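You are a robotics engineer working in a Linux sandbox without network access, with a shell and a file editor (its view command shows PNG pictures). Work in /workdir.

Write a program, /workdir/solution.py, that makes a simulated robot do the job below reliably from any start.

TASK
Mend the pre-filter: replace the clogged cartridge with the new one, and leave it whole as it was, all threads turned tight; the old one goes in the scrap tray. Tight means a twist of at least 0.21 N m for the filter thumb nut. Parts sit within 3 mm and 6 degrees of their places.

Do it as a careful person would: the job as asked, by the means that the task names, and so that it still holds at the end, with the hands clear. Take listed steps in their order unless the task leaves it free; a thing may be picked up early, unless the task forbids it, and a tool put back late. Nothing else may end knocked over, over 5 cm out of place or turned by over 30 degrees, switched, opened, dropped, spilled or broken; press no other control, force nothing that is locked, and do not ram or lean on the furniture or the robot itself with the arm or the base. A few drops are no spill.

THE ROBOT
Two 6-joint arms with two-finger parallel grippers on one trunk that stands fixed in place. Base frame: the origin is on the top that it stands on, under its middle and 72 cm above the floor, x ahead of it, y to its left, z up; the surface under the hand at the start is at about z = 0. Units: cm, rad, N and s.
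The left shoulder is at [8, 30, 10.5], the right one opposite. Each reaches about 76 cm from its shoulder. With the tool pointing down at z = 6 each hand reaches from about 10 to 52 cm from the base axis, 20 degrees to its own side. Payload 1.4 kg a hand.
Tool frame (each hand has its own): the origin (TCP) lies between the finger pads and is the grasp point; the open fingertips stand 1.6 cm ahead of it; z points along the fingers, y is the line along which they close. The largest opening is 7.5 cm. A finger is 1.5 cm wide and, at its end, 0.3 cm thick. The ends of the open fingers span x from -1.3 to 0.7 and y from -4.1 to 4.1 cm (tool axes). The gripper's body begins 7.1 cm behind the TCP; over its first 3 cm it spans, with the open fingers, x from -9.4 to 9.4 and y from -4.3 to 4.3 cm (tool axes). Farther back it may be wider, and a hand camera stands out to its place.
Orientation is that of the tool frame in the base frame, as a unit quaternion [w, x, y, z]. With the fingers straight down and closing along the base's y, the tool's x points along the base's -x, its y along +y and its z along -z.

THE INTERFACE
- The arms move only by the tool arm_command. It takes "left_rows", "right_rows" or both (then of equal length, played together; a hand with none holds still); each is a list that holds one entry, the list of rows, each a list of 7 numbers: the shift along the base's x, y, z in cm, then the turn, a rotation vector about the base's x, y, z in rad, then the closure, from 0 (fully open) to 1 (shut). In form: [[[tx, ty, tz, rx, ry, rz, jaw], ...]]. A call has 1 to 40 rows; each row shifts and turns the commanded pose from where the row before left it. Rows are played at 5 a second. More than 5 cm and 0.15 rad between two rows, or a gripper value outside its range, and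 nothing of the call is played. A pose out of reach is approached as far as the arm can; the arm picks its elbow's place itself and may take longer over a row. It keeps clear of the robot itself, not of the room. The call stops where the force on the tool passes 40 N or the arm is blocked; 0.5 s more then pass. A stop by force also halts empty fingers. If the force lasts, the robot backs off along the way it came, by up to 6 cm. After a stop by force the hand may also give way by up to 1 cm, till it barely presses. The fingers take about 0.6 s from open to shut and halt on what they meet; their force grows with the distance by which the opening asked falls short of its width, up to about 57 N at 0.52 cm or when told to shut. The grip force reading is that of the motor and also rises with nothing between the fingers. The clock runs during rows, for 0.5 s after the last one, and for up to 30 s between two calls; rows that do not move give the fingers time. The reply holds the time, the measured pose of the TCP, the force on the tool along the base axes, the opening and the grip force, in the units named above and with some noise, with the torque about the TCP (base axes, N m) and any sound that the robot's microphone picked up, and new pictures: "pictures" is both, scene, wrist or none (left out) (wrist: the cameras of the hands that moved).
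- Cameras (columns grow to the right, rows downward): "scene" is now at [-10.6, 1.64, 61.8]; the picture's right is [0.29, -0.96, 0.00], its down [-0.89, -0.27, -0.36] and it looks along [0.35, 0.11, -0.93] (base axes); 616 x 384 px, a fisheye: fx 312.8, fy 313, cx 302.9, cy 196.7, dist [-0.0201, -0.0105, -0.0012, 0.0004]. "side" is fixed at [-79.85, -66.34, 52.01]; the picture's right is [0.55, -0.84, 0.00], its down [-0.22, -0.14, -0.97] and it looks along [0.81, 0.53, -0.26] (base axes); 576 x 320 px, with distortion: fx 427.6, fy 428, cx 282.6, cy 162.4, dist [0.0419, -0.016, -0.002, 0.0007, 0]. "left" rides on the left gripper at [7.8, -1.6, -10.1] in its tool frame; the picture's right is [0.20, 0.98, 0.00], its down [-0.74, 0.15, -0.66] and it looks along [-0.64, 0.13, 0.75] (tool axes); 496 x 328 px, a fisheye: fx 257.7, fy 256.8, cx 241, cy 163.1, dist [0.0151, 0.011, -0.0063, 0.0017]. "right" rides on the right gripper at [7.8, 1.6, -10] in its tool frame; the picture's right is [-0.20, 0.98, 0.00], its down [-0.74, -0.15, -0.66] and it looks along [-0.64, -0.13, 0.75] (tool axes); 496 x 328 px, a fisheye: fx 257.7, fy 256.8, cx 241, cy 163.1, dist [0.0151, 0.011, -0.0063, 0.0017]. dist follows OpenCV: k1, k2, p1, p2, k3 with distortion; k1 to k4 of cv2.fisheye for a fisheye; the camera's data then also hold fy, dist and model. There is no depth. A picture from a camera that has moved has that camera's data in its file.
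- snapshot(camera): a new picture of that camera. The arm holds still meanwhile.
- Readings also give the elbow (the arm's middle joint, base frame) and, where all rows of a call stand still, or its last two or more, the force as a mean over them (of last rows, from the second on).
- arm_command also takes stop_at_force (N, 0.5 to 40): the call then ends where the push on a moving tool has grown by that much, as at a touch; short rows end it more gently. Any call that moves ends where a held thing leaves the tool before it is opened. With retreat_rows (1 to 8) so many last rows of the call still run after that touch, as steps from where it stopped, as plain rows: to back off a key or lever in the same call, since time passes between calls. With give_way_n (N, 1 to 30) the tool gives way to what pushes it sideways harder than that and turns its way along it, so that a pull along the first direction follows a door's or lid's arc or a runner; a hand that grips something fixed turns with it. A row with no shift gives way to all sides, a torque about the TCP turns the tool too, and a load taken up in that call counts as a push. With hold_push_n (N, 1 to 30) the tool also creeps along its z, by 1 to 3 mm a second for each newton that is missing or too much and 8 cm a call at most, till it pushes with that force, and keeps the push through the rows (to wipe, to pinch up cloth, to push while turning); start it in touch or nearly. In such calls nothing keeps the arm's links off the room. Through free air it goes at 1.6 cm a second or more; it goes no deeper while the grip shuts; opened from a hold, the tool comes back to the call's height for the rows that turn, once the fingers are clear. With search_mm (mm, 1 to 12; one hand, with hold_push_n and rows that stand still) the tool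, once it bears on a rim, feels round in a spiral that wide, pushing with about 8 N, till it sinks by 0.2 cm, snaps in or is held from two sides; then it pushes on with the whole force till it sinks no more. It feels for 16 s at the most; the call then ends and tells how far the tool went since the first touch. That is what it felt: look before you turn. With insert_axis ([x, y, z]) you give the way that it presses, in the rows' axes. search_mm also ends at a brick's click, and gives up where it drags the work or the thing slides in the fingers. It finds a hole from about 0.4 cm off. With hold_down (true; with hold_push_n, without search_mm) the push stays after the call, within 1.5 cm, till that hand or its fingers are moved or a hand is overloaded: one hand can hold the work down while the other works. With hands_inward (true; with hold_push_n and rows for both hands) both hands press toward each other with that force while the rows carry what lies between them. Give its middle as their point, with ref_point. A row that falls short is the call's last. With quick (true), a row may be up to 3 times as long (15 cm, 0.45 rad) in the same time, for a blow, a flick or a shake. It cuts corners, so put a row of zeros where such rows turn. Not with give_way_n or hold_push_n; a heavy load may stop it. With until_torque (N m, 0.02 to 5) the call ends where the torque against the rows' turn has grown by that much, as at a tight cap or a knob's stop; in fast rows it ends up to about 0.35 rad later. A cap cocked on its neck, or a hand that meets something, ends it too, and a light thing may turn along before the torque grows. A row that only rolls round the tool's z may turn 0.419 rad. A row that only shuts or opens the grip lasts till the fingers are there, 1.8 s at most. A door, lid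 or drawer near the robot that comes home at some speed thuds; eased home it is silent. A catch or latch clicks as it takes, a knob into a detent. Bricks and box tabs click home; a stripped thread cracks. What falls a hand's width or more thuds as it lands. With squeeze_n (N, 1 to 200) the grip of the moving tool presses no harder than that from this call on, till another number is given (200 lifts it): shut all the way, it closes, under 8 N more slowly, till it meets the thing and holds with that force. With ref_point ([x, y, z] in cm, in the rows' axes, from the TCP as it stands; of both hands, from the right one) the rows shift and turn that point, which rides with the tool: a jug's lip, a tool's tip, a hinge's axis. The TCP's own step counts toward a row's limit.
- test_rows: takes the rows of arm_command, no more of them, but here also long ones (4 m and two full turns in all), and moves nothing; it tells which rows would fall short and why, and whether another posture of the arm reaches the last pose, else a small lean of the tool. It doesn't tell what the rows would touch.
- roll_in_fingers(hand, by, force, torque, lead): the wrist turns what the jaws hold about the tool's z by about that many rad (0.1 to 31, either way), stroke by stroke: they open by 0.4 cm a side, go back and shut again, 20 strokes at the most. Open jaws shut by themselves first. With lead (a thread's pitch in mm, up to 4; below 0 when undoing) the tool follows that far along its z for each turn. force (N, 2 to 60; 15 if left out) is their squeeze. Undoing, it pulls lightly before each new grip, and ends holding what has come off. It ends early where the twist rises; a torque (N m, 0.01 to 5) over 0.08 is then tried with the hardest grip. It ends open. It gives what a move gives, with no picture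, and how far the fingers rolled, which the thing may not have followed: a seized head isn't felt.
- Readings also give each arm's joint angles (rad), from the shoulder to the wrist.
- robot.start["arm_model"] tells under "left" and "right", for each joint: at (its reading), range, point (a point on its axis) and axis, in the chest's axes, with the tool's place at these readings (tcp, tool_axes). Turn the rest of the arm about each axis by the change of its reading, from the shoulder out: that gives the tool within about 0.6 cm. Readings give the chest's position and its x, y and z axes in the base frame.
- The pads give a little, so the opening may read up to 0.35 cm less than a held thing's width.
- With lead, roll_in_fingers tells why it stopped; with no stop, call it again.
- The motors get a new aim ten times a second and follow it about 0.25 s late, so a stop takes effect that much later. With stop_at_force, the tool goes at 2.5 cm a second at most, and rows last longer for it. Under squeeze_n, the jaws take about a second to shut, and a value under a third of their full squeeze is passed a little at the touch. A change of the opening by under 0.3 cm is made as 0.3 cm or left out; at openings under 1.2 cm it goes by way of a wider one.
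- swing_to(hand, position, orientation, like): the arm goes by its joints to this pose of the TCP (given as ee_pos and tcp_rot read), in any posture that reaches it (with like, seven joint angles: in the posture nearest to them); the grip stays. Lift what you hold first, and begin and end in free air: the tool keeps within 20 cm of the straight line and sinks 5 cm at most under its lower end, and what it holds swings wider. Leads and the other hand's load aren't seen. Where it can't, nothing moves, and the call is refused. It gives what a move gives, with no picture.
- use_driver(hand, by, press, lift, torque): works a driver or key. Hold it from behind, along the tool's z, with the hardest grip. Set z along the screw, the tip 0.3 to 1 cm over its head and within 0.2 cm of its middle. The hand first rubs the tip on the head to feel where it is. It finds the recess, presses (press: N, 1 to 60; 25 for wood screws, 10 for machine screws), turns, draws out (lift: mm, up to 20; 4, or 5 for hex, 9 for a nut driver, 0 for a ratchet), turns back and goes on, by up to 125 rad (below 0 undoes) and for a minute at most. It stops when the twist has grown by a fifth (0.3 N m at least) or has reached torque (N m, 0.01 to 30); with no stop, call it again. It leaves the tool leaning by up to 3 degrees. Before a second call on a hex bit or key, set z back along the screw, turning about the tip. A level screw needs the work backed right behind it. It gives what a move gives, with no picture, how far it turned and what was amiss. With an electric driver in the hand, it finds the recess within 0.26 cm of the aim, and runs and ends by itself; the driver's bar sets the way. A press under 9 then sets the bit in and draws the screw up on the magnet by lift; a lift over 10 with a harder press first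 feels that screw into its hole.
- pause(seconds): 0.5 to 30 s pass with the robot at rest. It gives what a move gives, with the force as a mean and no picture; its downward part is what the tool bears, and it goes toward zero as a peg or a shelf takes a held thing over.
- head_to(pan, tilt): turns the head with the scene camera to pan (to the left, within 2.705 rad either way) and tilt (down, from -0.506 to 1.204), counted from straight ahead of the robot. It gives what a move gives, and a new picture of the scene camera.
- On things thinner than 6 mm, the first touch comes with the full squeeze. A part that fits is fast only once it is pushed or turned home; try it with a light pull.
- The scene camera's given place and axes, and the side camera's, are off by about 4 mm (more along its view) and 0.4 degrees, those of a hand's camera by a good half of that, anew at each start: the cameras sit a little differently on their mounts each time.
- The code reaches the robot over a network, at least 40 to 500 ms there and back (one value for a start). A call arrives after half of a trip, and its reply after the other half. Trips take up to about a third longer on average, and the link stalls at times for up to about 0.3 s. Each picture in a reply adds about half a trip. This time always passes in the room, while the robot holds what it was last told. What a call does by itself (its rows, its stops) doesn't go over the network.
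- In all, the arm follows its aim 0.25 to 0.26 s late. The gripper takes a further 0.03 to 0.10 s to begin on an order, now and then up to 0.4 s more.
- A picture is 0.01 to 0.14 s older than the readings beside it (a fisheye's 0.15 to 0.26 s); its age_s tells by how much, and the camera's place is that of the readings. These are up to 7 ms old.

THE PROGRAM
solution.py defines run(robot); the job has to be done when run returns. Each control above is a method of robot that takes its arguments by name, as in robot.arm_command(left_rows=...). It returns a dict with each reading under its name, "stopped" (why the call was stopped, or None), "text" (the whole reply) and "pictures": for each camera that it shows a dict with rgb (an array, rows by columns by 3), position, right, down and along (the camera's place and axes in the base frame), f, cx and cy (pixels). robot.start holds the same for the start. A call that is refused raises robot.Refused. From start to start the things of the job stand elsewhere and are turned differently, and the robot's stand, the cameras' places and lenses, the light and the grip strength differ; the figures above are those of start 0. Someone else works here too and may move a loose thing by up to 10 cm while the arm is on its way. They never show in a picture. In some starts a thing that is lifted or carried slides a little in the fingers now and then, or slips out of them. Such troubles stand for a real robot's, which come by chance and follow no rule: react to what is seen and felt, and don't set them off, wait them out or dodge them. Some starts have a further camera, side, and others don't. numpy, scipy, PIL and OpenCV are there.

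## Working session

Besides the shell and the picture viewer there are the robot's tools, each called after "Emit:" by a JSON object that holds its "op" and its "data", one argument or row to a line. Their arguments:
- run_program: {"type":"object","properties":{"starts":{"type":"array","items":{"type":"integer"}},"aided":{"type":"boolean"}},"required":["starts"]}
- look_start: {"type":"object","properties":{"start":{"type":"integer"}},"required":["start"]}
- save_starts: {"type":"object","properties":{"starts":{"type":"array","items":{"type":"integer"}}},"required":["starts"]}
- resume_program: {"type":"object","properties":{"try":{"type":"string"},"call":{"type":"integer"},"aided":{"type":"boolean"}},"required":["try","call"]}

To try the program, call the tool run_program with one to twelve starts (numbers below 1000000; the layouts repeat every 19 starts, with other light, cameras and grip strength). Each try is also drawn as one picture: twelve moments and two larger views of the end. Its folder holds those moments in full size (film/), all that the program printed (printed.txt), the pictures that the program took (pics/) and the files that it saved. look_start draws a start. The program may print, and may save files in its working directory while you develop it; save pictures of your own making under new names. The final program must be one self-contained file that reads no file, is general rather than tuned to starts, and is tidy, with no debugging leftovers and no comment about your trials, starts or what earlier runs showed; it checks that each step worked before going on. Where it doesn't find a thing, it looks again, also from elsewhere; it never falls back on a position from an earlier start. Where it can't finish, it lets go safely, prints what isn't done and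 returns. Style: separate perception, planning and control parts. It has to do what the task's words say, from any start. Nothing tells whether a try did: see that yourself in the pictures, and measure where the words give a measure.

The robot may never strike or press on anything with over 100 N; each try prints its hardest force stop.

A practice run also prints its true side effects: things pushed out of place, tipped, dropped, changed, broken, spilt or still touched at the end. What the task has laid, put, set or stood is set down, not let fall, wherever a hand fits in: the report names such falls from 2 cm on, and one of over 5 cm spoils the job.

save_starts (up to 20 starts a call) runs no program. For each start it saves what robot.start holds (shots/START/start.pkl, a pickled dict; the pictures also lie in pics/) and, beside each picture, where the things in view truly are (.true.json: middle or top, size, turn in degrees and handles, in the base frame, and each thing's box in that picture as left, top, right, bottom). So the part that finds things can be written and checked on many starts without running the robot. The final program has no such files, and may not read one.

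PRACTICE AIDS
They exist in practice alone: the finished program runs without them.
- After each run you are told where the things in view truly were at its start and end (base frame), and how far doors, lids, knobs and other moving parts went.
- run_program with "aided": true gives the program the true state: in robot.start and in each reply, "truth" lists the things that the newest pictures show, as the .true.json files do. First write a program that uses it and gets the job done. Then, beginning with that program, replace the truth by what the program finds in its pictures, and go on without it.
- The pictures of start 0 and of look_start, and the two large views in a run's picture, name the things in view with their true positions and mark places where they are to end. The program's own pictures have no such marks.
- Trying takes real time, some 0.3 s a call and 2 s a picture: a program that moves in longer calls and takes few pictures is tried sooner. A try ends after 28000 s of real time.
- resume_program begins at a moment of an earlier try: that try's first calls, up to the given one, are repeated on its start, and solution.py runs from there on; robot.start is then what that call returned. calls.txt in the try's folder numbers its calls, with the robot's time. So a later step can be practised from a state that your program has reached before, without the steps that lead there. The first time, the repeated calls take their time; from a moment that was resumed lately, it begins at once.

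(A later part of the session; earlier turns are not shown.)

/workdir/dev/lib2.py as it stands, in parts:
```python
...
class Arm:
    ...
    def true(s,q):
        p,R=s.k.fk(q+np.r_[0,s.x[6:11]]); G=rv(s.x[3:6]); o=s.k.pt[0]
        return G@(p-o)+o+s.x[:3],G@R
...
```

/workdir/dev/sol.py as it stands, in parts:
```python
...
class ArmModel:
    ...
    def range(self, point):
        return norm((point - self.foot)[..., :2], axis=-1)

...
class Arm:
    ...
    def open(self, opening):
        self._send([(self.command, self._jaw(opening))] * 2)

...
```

View /workdir/start0/pics/000_scene.png

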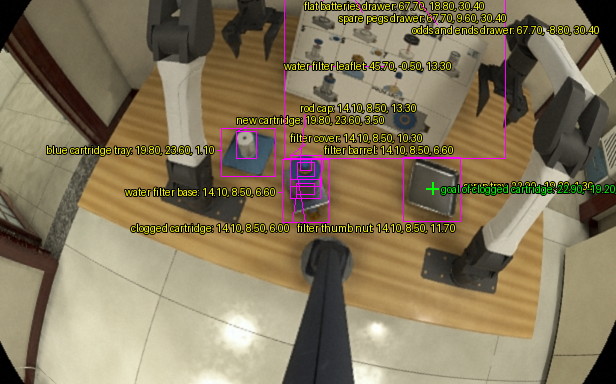

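```bash
cd /workdir; cat dev/exp.py; cat dev/lib2.py
```

```text
from lib2 import *
spots={CAP:(30,22),NUT:(30,30),COVER:(29,38),BAR:(21,42),SEAL:(12,46)}
class X:
    def __init__(s,robot,path):
        s.A,s.log=resume(robot,path); s.t=T(s.log[0]); s.robot=robot
        s.o=np.array([14.1,8.5,0]) if s.t[BASE]['centre'][0]<15 else np.array([17.25,9.57,0])
    def where(s,n):
        for r in s.log[::-1]:
            if n in T(r): return np.array(T(r)[n]['centre'])*[1,1,0]
    def base(s):
        c=s.where(BASE)
        if np.abs(c-s.o).max()>.07: s.o[:]=c; print('base moved',s.o)
    def put(s,name,foot,pitch,wopen,sp=None,floor=0):
        A=s.A; h=A.pose()[0][2]; sp=np.array([*spots[name],0.]) if sp is None else sp; R=tool(A.az(sp),pitch)
        A.travel(sp+h*Z,R); A.go(sp+(floor+foot+1.2)*Z,R); A.snap('carry '+name); brief(A.r,name)
        A.go(sp+(floor+foot-.15)*Z,R,v=.3,learn=False); brief(A.r,name)
        A.mem[name]=A.pose(); A.grip(wopen,3); brief(A.r,name)
        A.go(sp+10.5*Z,R); A.snap('stashed '+name); brief(A.r,name)
        A.go(sp+16*Z,R)
    def pick(s,name,c,zg,R,wopen,wshut,zup,zover=16):
        A=s.A; A.travel(c+zover*Z,R,jaw=J(wopen)); A.go(c+(zg+5)*Z,R); A.snap('over '+name)
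        A.go(c+(zg+1)*Z,R); A.go(c+zg*Z,R,v=.4); A.settle(c+zg*Z,R,.07,wz=1)
        A.grip(0,6,squeeze_n=wshut); p,Rt=A.pose(); A.snap('held '+name); brief(A.r,name,BASE)
        A.go(c+(zg+2.5)*Z,R,v=.5,learn=False); brief(A.r,name,BASE)
        A.go(c+zup*Z,R,v=1,learn=False); A.snap('lifted '+name); brief(A.r,name,BASE)
        return p[2]
    def thread(s,name,foot,zin,zend,pitch,wopen,off=(0,0,0)):
        A=s.A; s.base(); o=s.o+off; R=tool(A.az(o),pitch)
        A.travel(o+max(13.1+foot+.8,A.pose()[0][2])*Z,R)
        A.go(o+(zin+foot+.3)*Z,R,v=.8); A.settle(o+(zin+foot+.3)*Z,R,.05); A.snap('before '+name); brief(A.r,name,BASE)
        A.go(o+(zin+foot-.5)*Z,R,v=.2,learn=False); brief(A.r,name,BASE)
        if A.pose()[0][2]-(zin+foot-.5)>.3: 
            print('BLOCKED')
            if not s.search(name,foot,zin): return False
            o=A.pose()[0]*[1,1,0]
        if zin-zend>2: A.go(o+(zend+foot+1)*Z,R,v=.6,learn=False); brief(A.r,name,BASE)
        A.go(o+(zend+foot-.25)*Z,R,v=.25,learn=False); A.snap('seated '+name); brief(A.r,name,BASE)
        if wopen:
            A.grip(wopen,3); brief(A.r,name,BASE); A.go(o+16.3*Z,R); A.snap('after '+name); brief(A.r,name,BASE)
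        return True
    def search(s,name,foot,zin,push=4,mm=5):
        A=s.A
        A.send([(*A.cmd,A.jaw)]*3,what='search',hold_push_n=push,search_mm=mm,insert_axis=[0,0,-1]); A.show(); brief(A.r,name,BASE)
        A.sync()
        return A.pose()[0][2]<zin+foot-.15
    def save(s): pickle.dump(s.log,open('log.pkl','wb'))
def park(robot):
    B=Arm(robot,'right',[]); a=-1.2
    B.travel(np.array([6+22*np.cos(a),-30+22*np.sin(a),20]),tool(a,.35))
import numpy as np, pickle, time, os
from scipy.spatial.transform import Rotation as Rot
from kin import Kin, IDX, DOWN
from cam import q2R
np.set_printoptions(linewidth=200,suppress=True,precision=2)
NUT='filter thumb nut';BASE='water filter base';COVER='filter cover';BAR='filter barrel';SEAL='cartridge seal';OLD='clogged cartridge';NEW='new cartridge';CAP='rod cap';SCRAP='scrap tray';TRAY='blue cartridge tray'
Z=np.array([0,0,1.])
def rv(w): return Rot.from_rotvec(w).as_matrix()
def lg(R): return Rot.from_matrix(R).as_rotvec()
def tool(yaw,pitch=0,roll=0): return rv([0,0,yaw])@rv([0,-pitch,0])@DOWN@rv([0,0,roll])
def J(w): return float(np.clip(1-w/7.5,0,1))
FR=np.array([6,10,16,11,8,7])*1e-3
TAU=np.array([0,0,0,.09,.09,.09])
BL=np.array([2.8,.6,.6,1.7,2,3.5])*1e-3
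def extra(r): return [l for l in r['text'].split('\n') if not l.startswith(('left_','right_','chest','head pan','time')) and 'joints allow' not in l]
def T(r): return {x['name']:x for x in r.get('truth',[]) if 'centre' in x}
def brief(r,*names):
    t=T(r); print('      ',' | '.join(f"{n.split()[-1]} {t[n]['centre']} {t[n].get('yaw')} t{t[n].get('tilt')}" for n in names if n in t))
class Arm:
    def __init__(s,robot,side,log):
        st=robot.start; s.robot=robot; s.side=side; s.log=log
        s.k=Kin(st['arm_model'][side],np.array(st['chest position']))
        s.x=np.zeros(17); s.b=np.zeros(6); s.q=s.angles(st); s.r=st
        s.cmd=s.k.fk(s.q); s.jaw=0.; s.lead=np.zeros(6); s.bias=np.zeros(6); s.fr=FR.copy(); s.mem={}
    def state(s): return pickle.dumps({k:v for k,v in s.__dict__.items() if k not in('robot','log','r')})
    def angles(s,r):
        q=np.array(r[s.side+'_joint angles'])[IDX]; p,R,P,A=s.k.chain(q)
        Jm=np.vstack([np.cross(A,p-P).T/.006,A.T/.0009,np.eye(6)/.0006])
        e=np.r_[(r[s.side+'_ee_pos']-p)/.006,lg(q2R(r[s.side+'_tcp_rot'])@R.T)/.0009,np.zeros(6)]
        return q+np.linalg.lstsq(Jm,e,rcond=None)[0]
    def true(s,q):
        p,R=s.k.fk(q+np.r_[0,s.x[6:11]]); G=rv(s.x[3:6]); o=s.k.pt[0]
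        return G@(p-o)+o+s.x[:3],G@R
    def pose(s): return s.true(s.q-s.b)
    def az(s,p): return np.arctan2(p[1]-s.k.pt[0][1],p[0]-s.k.pt[0][0])
    def ik(s,p,R,q0):
        G=rv(s.x[3:6]); o=s.k.pt[0]; d=np.r_[0,s.x[6:11]]
        q,e,m=s.k.ik(G.T@(p-o-s.x[:3])+o,G.T@R,q0+d); return q-d
    def take(s,r,what=''):
        q=s.angles(r); s.b=np.clip(s.b+q-s.q,-BL,BL); s.q=q; s.r=r
        r['q']=q; r['b']=s.b.copy(); r['jaw']=s.jaw; r['side']=s.side; r['what']=what; r['cmd']=s.cmd; r['pose']=s.pose(); s.log.append(r)
        return r
    def show(s,goal=None):
        r=s.r; p,R=s.pose(); d=s.side; r['state']=s.state()
        e='' if goal is None else f'err {np.round((p-goal[0])*10,1)} {np.round(np.degrees(lg(R@goal[1].T)),1)}'
        print(f"#{len(s.log)-1} t={r['time']} {r['what']} p {p} {e} F {r[d+'_contact_force']} T {r[d+'_ft_torque']} w {r[d+'_grip_width']} gf {r[d+'_grip_force']}",*extra(r))
    def send(s,steps,what='',pic=None,**kw):
        """steps: (p,R,jaw) in the read frame"""
        rows=[]; p0,R0=s.cmd; start=s.cmd; lim=(14,.44) if kw.get('quick') else (4.8,.145)
        for p,R,j in steps:
            d=p-p0; a=lg(R@R0.T); n=int(max(1,np.ceil(np.linalg.norm(d)/lim[0]),np.ceil(np.linalg.norm(a)/lim[1])))
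            rows+=[[*map(float,d/n),*map(float,a/n),float(j)]]*n; p0,R0=p,R
        while rows:
            k=dict(kw)
            if pic and len(rows)<=40: k['pictures']=pic
            r=s.robot.arm_command(**{s.side+'_rows':[rows[:40]]},**k); rows=rows[40:]
            short='as far as the arm can' in r['text']
            if r['stopped'] or short: break
        s.jaw=j; s.cmd=(p0,R0); s.take(r,what)
        if r['stopped'] or 'hold_push_n' in kw or 'give_way_n' in kw: s.cmd=s.k.fk(s.q); s.lead[:]=0; s.lost=True
        if short: s.show(); raise RuntimeError('short')
        return r
    def plan(s,path,jaw,q=None):
        q=s.q-s.b if q is None else q; Q=[q]; steps=[]
        for p,R in path: Q.append(s.ik(p,R,Q[-1]))
        for i in range(1,len(Q)):
            q=Q[i]; s.lead=np.clip(s.lead+(q-Q[i-1])/.0015,-1,1)
            v=(Q[i+1]-Q[i-1])/.4 if i+1<len(Q) else 0
            steps.append((*s.k.fk(q+s.bias+s.lead*(s.fr+BL)+v*TAU),jaw))
        m=np.minimum(q-s.k.rng[:,0],s.k.rng[:,1]-q)
        if m.min()<0.02: print('  near limit',m)
        return steps,q
    def go(s,p,R,v=2.5,w=0.12,jaw=None,still=0,learn=True,quiet=False,**kw):
        p=np.array(p,float); p0,R0=s.pose(); d=p-p0; a=lg(R@R0.T); q0=s.q.copy(); jaw=s.jaw if jaw is None else jaw
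        n=int(max(1,np.ceil(np.linalg.norm(d)/v),np.ceil(np.linalg.norm(a)/w)))
        ts=list(np.arange(1,n+1)/n)
        if np.linalg.norm(d)/n>0.6: ts=ts[:-1]+[1-0.35/n,1-0.1/n,1]
        steps,q=s.plan([(p0+t*d,rv(t*a)@R0) for t in ts],jaw)
        r=s.send(steps+steps[-1:]*still,**kw); r['goal']=(p,R); e=q-(s.q-s.b); r['qerr']=e*1000; r['lead']=s.lead.copy(); r['dq']=s.q-q0
        if learn and not r['stopped']:
            g=(np.abs(s.q-q0)>.01)*np.clip(e,-.01,.01); s.bias+=.25*g; s.fr+=.1*g*s.lead
        if not quiet: s.show((p,R))
        return r
    def travel(s,p,R,**kw):
        p0,R0=s.pose(); c=s.k.pt[0]*[1,1,0]; a0,a1=s.az(p0),s.az(p); u0=rv(-a0*Z)@(p0-c); u1=rv(-a1*Z)@(p-c)
        S0=rv(-a0*Z)@R0; w=lg(rv(-a1*Z)@R@S0.T)
        n=int(max(2,np.ceil((abs(a1-a0)*max(u0[0],u1[0])+np.linalg.norm(u1-u0))/2.8),np.ceil((abs(a1-a0)+np.linalg.norm(w))/.125)))
        ts=list(np.arange(1,n)/n)+[1-.35/n,1-.1/n,1]
        path=[(c+rv((a0+t*(a1-a0))*Z)@(u0+t*(u1-u0)),rv((a0+t*(a1-a0))*Z)@rv(t*w)@S0) for t in ts]
        jaw=kw.pop('jaw',None); steps,q=s.plan(path,s.jaw if jaw is None else jaw); r=s.send(steps,what='travel',**kw); s.show((p,R)); return r
    def settle(s,p,R,tol=.05,tries=6,wz=.3):
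        kap=np.full(6,.8); last=None
        for i in range(tries):
            e=(p-s.pose()[0])*[1,1,wz]
            if np.linalg.norm(e)<tol: break
            q=s.q-s.b; dq=s.ik(p,R,q)-q; on=np.abs(dq)>.0012; sg=np.sign(dq)*on
            if last is not None: kap=np.where(sg==last,kap+.15,.8)
            last=sg; s.lead=sg*1.
            r=s.send([(*s.k.fk(q+dq*on+s.bias+sg*(s.fr*kap+BL)+s.b*~on),s.jaw)],what='settle'); s.show((p,R))
    def grip(s,width,still=1,what='grip',**kw):
        r=s.send([(*s.cmd,J(width))]*still,what=what,**kw); s.show(); return r
    def roll(s,p,yaw0,yaw1,width,dz=0,n=10,pre=1,**kw):
        ts=np.cumsum(np.r_[.4,np.ones(n-1),.5,.1]); ts/=ts[-1]
        steps,q=s.plan([(p+dz*t*Z,tool(yaw0+t*(yaw1-yaw0))) for t in ts],J(width))
        r=s.send([(*s.cmd,J(width))]*pre+steps,what='roll',quick=True,**kw); s.show((p+dz*Z,tool(yaw1))); return r
    def snap(s,what='snap'):
        r=s.send([(*s.cmd,s.jaw)],what=what,pic='wrist'); s.show(); return r
    def sync(s):
        p,R=s.k.fk(s.q); qq=Rot.from_matrix(R).as_quat()
        r=s.robot.swing_to(hand=s.side,position=[float(x) for x in p],orientation=[float(qq[3]),*map(float,qq[:3])])
        s.cmd=(p,R); s.lead[:]=0; s.take(r,'sync'); s.show()
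def resume(robot,path):
    old=pickle.load(open(path,'rb')); n=max(i for i,r in enumerate(old) if abs(r['time']-robot.start['time'])<0.051 and 'state' in r)
    log=old[:n+1]; A=Arm.__new__(Arm); A.__dict__.update(pickle.loads(log[-1]['state'])); A.robot=robot; A.log=log; A.r=log[-1]
    return A,log
```

```bash
cd /workdir; python - <<'E'
import json,numpy as np
for i in range(19):
    T={t['name']:t for t in json.load(open(f'shots/{i}/pics/000_scene.true.json'))['things']}
    s=f'{i:2d} '
    for n in ('water filter base','blue cartridge tray','scrap tray','water filter leaflet'):
        t=T.get(n)
        s+= f"{n[:9]}: {np.round(t['centre'][:2],1)} yaw {t.get('yaw')} | " if t and 'centre' in t else f'{n[:9]} -- | '
    print(s)
print(json.dumps(json.load(open('shots/0/pics/000_scene.true.json')),indent=0)[:1800].replace('\n',' '))
E
python - <<'E'
import pickle
L=pickle.load(open('/workdir/runs/012_start0/log.pkl','rb'))
for i in (5,8,10,11,30,300,340): print(i,L[i].get('what'),L[i]['text'],'\n')
print(L[0].keys())
E
```

```text
 0 water fil: [14.1  8.5] yaw -145.0 | blue cart: [19.8 23.6] yaw -91.0 | scrap tra: [ 22.9 -19.2] yaw -92.0 | water fil: [45.7 -0.5] yaw -99.0 | 
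 1 water fil: [ 19.3 -18.1] yaw -123.0 | blue cart: [18.  4.] yaw -109.0 | scrap tra: [ 20.5 -40. ] yaw -90.0 | water fil: [ 41.  -20.2] yaw -93.0 | 
 2 water fil: [17.2  9.6] yaw -61.0 | blue cart: [20.5 30. ] yaw -90.0 | scrap tra: [ 20.5 -20. ] yaw -90.0 | water fil: [47.5  0.4] yaw -85.0 | 
 3 water fil: [15.3  9.9] yaw -104.0 | blue cart: [20.4 29.9] yaw -89.0 | scrap tra: [ 21.6 -19.4] yaw -93.0 | water fil: [45.   0.5] yaw -107.0 | 
 4 water fil: [24.  31.3] yaw 154.0 | blue cart: [12.1  5.8] yaw 77.0 | scrap tra: [ 9.5 50. ] yaw 90.0 | water fil -- | 
 5 water fil: [11.4  2.6] yaw -101.0 | blue cart: [18.2 23.5] yaw -88.0 | scrap tra: [ 20.9 -18.6] yaw -89.0 | water fil: [47.2  3. ] yaw -99.0 | 
 6 water fil: [ 9.6 14.1] yaw -82.0 | blue cart: [19.8 29.8] yaw -89.0 | scrap tra: [ 23.  -18.9] yaw -87.0 | water fil: [48.1 -5.1] yaw -92.0 | 
 7 water fil: [18.2 -4.3] yaw -136.0 | blue cart: [16.5 19.3] yaw -82.0 | scrap tra: [ 21.7 -24.3] yaw -85.0 | water fil: [42.1 -5.6] yaw -94.0 | 
 8 water fil: [15.7 12.7] yaw -52.0 | blue cart: [20.2 29.4] yaw -91.0 | scrap tra: [ 20.5 -20. ] yaw -90.0 | water fil: [44.2  0.4] yaw -107.0 | 
 9 water fil: [15.4 13.5] yaw -53.0 | blue cart: [19.6 39.1] yaw -100.0 | scrap tra: [21.6 -9.1] yaw -84.0 | water fil: [48.1  6.7] yaw -71.0 | 
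10 water fil: [15.  17.7] yaw -21.0 | blue cart: [17.8 44. ] yaw -71.0 | scrap tra: [20.5  0. ] yaw -90.0 | water fil: [41.9 23.2] yaw -81.0 | 
11 water fil: [18.5  1.8] yaw -95.0 | blue cart: [19.9 19.7] yaw -91.0 | scrap tra: [ 25.8 -28.5] yaw -99.0 | water fil: [ 49.1 -12.3] yaw -89.0 | 
12 water fil: [19.6 11.3] yaw -74.0 | blue cart: [19.9 30.2] yaw -92.0 | scrap tra: [ 20.5 -20. ] yaw -90.0 | water fil: [41.1  4.8] yaw -92.0 | 
13 water fil: [16.   5.7] yaw -77.0 | blue cart: [18.8 24.6] yaw -93.0 | scrap tra: [ 20.5 -20. ] yaw -90.0 | water fil: [44.1 -0.7] yaw -78.0 | 
14 water fil: [13.1 10.6] yaw -21.0 | blue cart: [14.7 40.3] yaw -88.0 | scrap tra: [ 15.5 -10. ] yaw -90.0 | water fil: [42.8  8.7] yaw -80.0 | 
15 water fil: [17.  -8.5] yaw -74.0 | blue cart: [20.5 25. ] yaw -90.0 | scrap tra: [ 21.9 -24.4] yaw -87.0 | water fil: [44.8 -5.1] yaw -91.0 | 
16 water fil: [17.3  2.4] yaw -62.0 | blue cart: [19.7 25.1] yaw -93.0 | scrap tra: [ 23.2 -24.4] yaw -86.0 | water fil: [46.1 -3.3] yaw -78.0 | 
17 water fil: [18.7  2.7] yaw -75.0 | blue cart: [20.5 30. ] yaw -90.0 | scrap tra: [ 20.5 -20. ] yaw -90.0 | water fil: [44.6  1.2] yaw -94.0 | 
18 water fil: [13.2 10.5] yaw -106.0 | blue cart: [20.5 30. ] yaw -90.0 | scrap tra: [ 25.5 -21.6] yaw -88.0 | water fil: [46.9 -1.1] yaw -87.0 | 
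{ "time_s": 0.0, "things": [ { "name": "water filter base", "centre": [ 14.1, 8.5, 6.6 ], "size": [ 13.9, 7.6, 13.1 ], "yaw": -145.0, "tilt": 0, "foot_top_z": [ 0.0, 13.1 ], "box": [ 282, 159, 329, 222 ] }, { "name": "new cartridge", "centre": [ 19.8, 23.6, 3.5 ], "size": [ 3.6, 3.6, 6.0 ], "yaw": -91.0, "tilt": 0, "foot_top_z": [ 0.5, 6.5 ], "box": [ 236, 131, 256, 158 ] }, { "name": "filter barrel", "centre": [ 14.1, 8.5, 6.6 ], "size": [ 5.6, 5.6, 7.2 ], "yaw": -145.0, "tilt": 0, "foot_top_z": [ 3.0, 10.2 ], "box": [ 290, 179, 320, 198 ] }, { "name": "filter cover", "centre": [ 14.1, 8.5, 10.3 ], "size": [ 5.8, 5.5, 1.5 ], "yaw": -145.0, "tilt": 0, "foot_top_z": [ 9.6, 11.1 ], "box": [ 290, 155, 321, 186 ] }, { "name": "filter thumb nut", "centre": [ 14.1, 8.5, 11.7 ], "size": [ 3.0, 3.0, 1.2 ], "yaw": -145.0, "tilt": 0, "foot_top_z": [ 11.1, 12.3 ], "box": [ 297, 162, 314, 176 ] }, { "name": "rod cap", "centre": [ 14.1, 8.5, 13.3 ], "size": [ 1.8, 1.8, 1.7 ], "yaw": -145.0, "tilt": 0, "foot_top_z": [ 12.4, 14.1 ], "box": [ 300, 158, 311, 170 ] }, { "name": "clogged cartridge", "centre": [ 14.1, 8.5, 6.0 ], "size": [ 3.6, 3.6, 6.0 ], "yaw": -145.0, "tilt": 0, "foot_top_z": [ 3.0, 9.0 ], "box": [ 296, 183, 314, 194 ] }, { "name": "scrap tray", "top": [ 22.9, -19.2, 0.4 ], "size": [ 11.0, 11.0 ], "yaw": -92.0 }, { "name": "scrap tray", "centre": [ 22.9, -19.2, 1.3 ], "size": [ 12.0, 12.0, 2.5 ], "yaw": -92.0, "tilt": 0, "foot_top_z": [ 0.0, 2.5 ], "box": [ 403, 157, 460, 221 ] }, { "name": "blue cartridge tray", "centre": [ 19.8, 23.6, 1.1 ], "size": [ 10.0, 10.0, 2.1 ], "yaw": -91.0, "tilt": 0, "foot_top_z": [ 0.0, 2.1 ], "box": [ 221, 128, 275, 176 ] }, { "name": "water filter leaflet", "centre": [ 45.7, -0.5, 13.3 ], "size": [ 42.0, 19.3, 26.5 ], "yaw": -99.0, "tilt
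5  time: 9.4
left_ee_pos: [13.89, 6.99, 15.75]
left_tcp_rot: [0.027, 0.58, 0.814, -0.006]
left_contact_force: [-0.6, -0.6, 2.0]
left_ft_torque: [0.0, 0.06, -0.05]
left_grip_width: 4.0
left_grip_force: 0.1
left_joint angles: [1.253, 0.016, 0.0, 1.672, 1.401, 1.592, 0.014]
left_elbow: [6.8, 27.71, 36.9]
right_ee_pos: [39.81, -29.46, 12.53]
right_tcp_rot: [-0.004, 0.003, 1.0, 0.006]
right_contact_force: [-0.1, 0.7, -0.3]
right_ft_torque: [0.0, -0.02, 0.02]
right_grip_width: 7.5
right_grip_force: 0.1
right_joint angles: [0.009, 0.44, 0.0, 1.285, 1.424, 1.559, 0.014]
right_elbow: [19.29, -29.89, 34.4]
left joints allow a turn about the tool's z of: [2.094, -2.094]
chest position: [0.01, -0.01, 10.52]
chest axes: [[1.0, 0.0, 0.0], [0.0, 1.0, 0.0], [0.0, 0.0, 1.0]]
head pan, tilt: [0.295, 1.201] 

8 grip time: 13.2
left_ee_pos: [13.95, 7.08, 14.69]
left_tcp_rot: [0.028, 0.578, 0.815, -0.004]
left_contact_force: [0.7, -2.2, 1.9]
left_mean force: [0.98, -2.69, 2.04]
left_ft_torque: [0.03, 0.13, -0.05]
left_grip_width: 1.69
left_grip_force: 28.0
left_joint angles: [1.251, 0.01, 0.0, 1.721, 1.36, 1.597, 0.017]
left_elbow: [6.68, 27.79, 36.91]
right_ee_pos: [39.81, -29.46, 12.53]
right_tcp_rot: [-0.004, 0.003, 1.0, 0.006]
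right_contact_force: [0.4, 0.6, -0.4]
right_mean force: [-0.15, 0.25, -0.02]
right_ft_torque: [-0.03, 0.04, 0.03]
right_grip_width: 7.5
right_grip_force: 0.1
right_joint angles: [0.009, 0.44, 0.0, 1.286, 1.424, 1.559, 0.014]
right_elbow: [19.29, -29.89, 34.4]
left joints allow a turn about the tool's z of: [2.094, -2.094]
chest position: [0.01, -0.01, 10.52]
chest axes: [[1.0, 0.0, 0.0], [0.0, 1.0, 0.0], [0.0, 0.0, 1.0]]
head pan, tilt: [0.295, 1.201] 

10  time: 15.2
left_ee_pos: [14.07, 7.08, 15.14]
left_tcp_rot: [0.022, 0.577, 0.817, 0.001]
left_contact_force: [-1.2, 3.5, -2.5]
left_ft_torque: [-0.03, 0.01, 0.0]
left_grip_width: 1.69
left_grip_force: 28.4
left_joint angles: [1.248, 0.028, 0.0, 1.688, 1.393, 1.599, 0.017]
left_elbow: [6.9, 27.4, 36.9]
right_ee_pos: [39.81, -29.46, 12.53]
right_tcp_rot: [-0.004, 0.003, 1.0, 0.006]
right_contact_force: [1.0, -0.8, -0.6]
right_ft_torque: [-0.01, 0.01, -0.01]
right_grip_width: 7.5
right_grip_force: 0.0
right_joint angles: [0.009, 0.44, 0.0, 1.286, 1.424, 1.559, 0.014]
right_elbow: [19.29, -29.89, 34.4]
left joints allow a turn about the tool's z of: [2.094, -2.094]
chest position: [0.01, -0.01, 10.52]
chest axes: [[1.0, 0.0, 0.0], [0.0, 1.0, 0.0], [0.0, 0.0, 1.0]]
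head pan, tilt: [0.295, 1.201]
heard: pop 

11  time: 16.5
left_ee_pos: [14.09, 7.18, 16.34]
left_tcp_rot: [0.026, 0.578, 0.815, -0.002]
left_contact_force: [-1.0, 0.8, -2.2]
left_ft_torque: [-0.03, -0.02, 0.02]
left_grip_width: 1.69
left_grip_force: 27.9
left_joint angles: [1.246, 0.023, 0.0, 1.644, 1.431, 1.597, 0.012]
left_elbow: [6.8, 27.6, 36.92]
right_ee_pos: [39.81, -29.46, 12.53]
right_tcp_rot: [-0.004, 0.003, 1.0, 0.006]
right_contact_force: [-0.8, 0.4, -0.3]
right_ft_torque: [-0.05, 0.0, -0.01]
right_grip_width: 7.5
right_grip_force: 0.0
right_joint angles: [0.009, 0.44, 0.0, 1.286, 1.424, 1.559, 0.014]
right_elbow: [19.29, -29.89, 34.4]
left joints allow a turn about the tool's z of: [2.094, -2.094]
chest position: [0.01, -0.01, 10.52]
chest axes: [[1.0, 0.0, 0.0], [0.0, 1.0, 0.0], [0.0, 0.0, 1.0]]
head pan, tilt: [0.295, 1.201] 

30 roll time: 58.3
left_ee_pos: [13.58, 7.33, 14.0]
left_tcp_rot: [0.023, 0.992, 0.126, 0.011]
left_contact_force: [1.2, -2.8, 1.0]
left_ft_torque: [-0.03, -0.03, 0.0]
left_grip_width: 4.24
left_grip_force: 0.1
left_joint angles: [1.447, -0.164, 0.0, 1.92, 1.339, 1.592, -1.442]
left_elbow: [5.7, 32.29, 36.51]
right_ee_pos: [39.8, -29.47, 12.53]
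right_tcp_rot: [-0.004, 0.003, 1.0, 0.006]
right_contact_force: [0.5, -0.7, -0.4]
right_ft_torque: [0.0, 0.03, 0.02]
right_grip_width: 7.5
right_grip_force: 0.0
right_joint angles: [0.009, 0.44, 0.0, 1.286, 1.424, 1.559, 0.014]
right_elbow: [19.29, -29.89, 34.4]
left joints allow a turn about the tool's z of: [0.349, -3.84]
chest position: [0.01, -0.01, 10.52]
chest axes: [[1.0, 0.0, 0.0], [0.0, 1.0, 0.0], [0.0, 0.0, 1.0]]
head pan, tilt: [0.295, 1.201] 

300 roll time: 542.3
left_ee_pos: [13.5, 6.75, 13.84]
left_tcp_rot: [0.027, 0.994, 0.107, 0.005]
left_contact_force: [-0.5, -2.1, 2.0]
left_ft_torque: [-0.2, -0.08, 0.06]
left_grip_width: 2.75
left_grip_force: 13.4
left_joint angles: [1.447, -0.155, 0.0, 1.916, 1.326, 1.581, -1.48]
left_elbow: [5.7, 32.1, 36.61]
right_ee_pos: [13.46, -50.11, 19.6]
right_tcp_rot: [0.134, 0.556, 0.814, -0.1]
right_contact_force: [-0.2, 0.1, 0.1]
right_ft_torque: [-0.03, -0.02, 0.02]
right_grip_width: 7.5
right_grip_force: 0.0
right_joint angles: [-1.204, -0.316, 0.0, 1.798, 1.323, 1.583, -0.007]
right_elbow: [3.8, -24.19, 35.6]
left joints allow a turn about the tool's z of: [0.524, -3.84]
chest position: [0.01, -0.01, 10.52]
chest axes: [[1.0, 0.0, 0.0], [0.0, 1.0, 0.0], [0.0, 0.0, 1.0]]
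head pan, tilt: [0.295, 1.201] 

340 settle time: 630.3
left_ee_pos: [13.97, 7.08, 13.08]
left_tcp_rot: [0.024, 0.452, 0.892, -0.006]
left_contact_force: [0.6, 0.6, -2.8]
left_ft_torque: [-0.04, 0.01, 0.01]
left_grip_width: 4.37
left_grip_force: 0.0
left_joint angles: [1.204, 0.009, 0.0, 1.787, 1.302, 1.595, 0.269]
left_elbow: [6.81, 27.92, 36.88]
right_ee_pos: [13.44, -50.08, 19.6]
right_tcp_rot: [0.134, 0.556, 0.814, -0.1]
right_contact_force: [0.5, 0.9, 0.1]
right_ft_torque: [0.02, -0.01, -0.04]
right_grip_width: 7.5
right_grip_force: 0.1
right_joint angles: [-1.204, -0.316, 0.0, 1.798, 1.325, 1.583, -0.009]
right_elbow: [3.8, -24.19, 35.6]
left joints allow a turn about the tool's z of: [2.443, -1.92]
chest position: [0.01, -0.01, 10.52]
chest axes: [[1.0, 0.0, 0.0], [0.0, 1.0, 0.0], [0.0, 0.0, 1.0]]
head pan, tilt: [0.295, 1.201] 

dict_keys(['stopped', 'text', 'time', 'left_ee_pos', 'left_tcp_rot', 'left_contact_force', 'left_ft_torque', 'left_grip_width', 'left_grip_force', 'left_joint angles', 'left_elbow', 'right_ee_pos', 'right_tcp_rot', 'right_contact_force', 'right_ft_torque', 'right_grip_width', 'right_grip_force', 'right_joint angles', 'right_elbow', 'chest position', 'chest axes', 'head pan, tilt', 'truth', 'pictures', 'arm_model'])
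```

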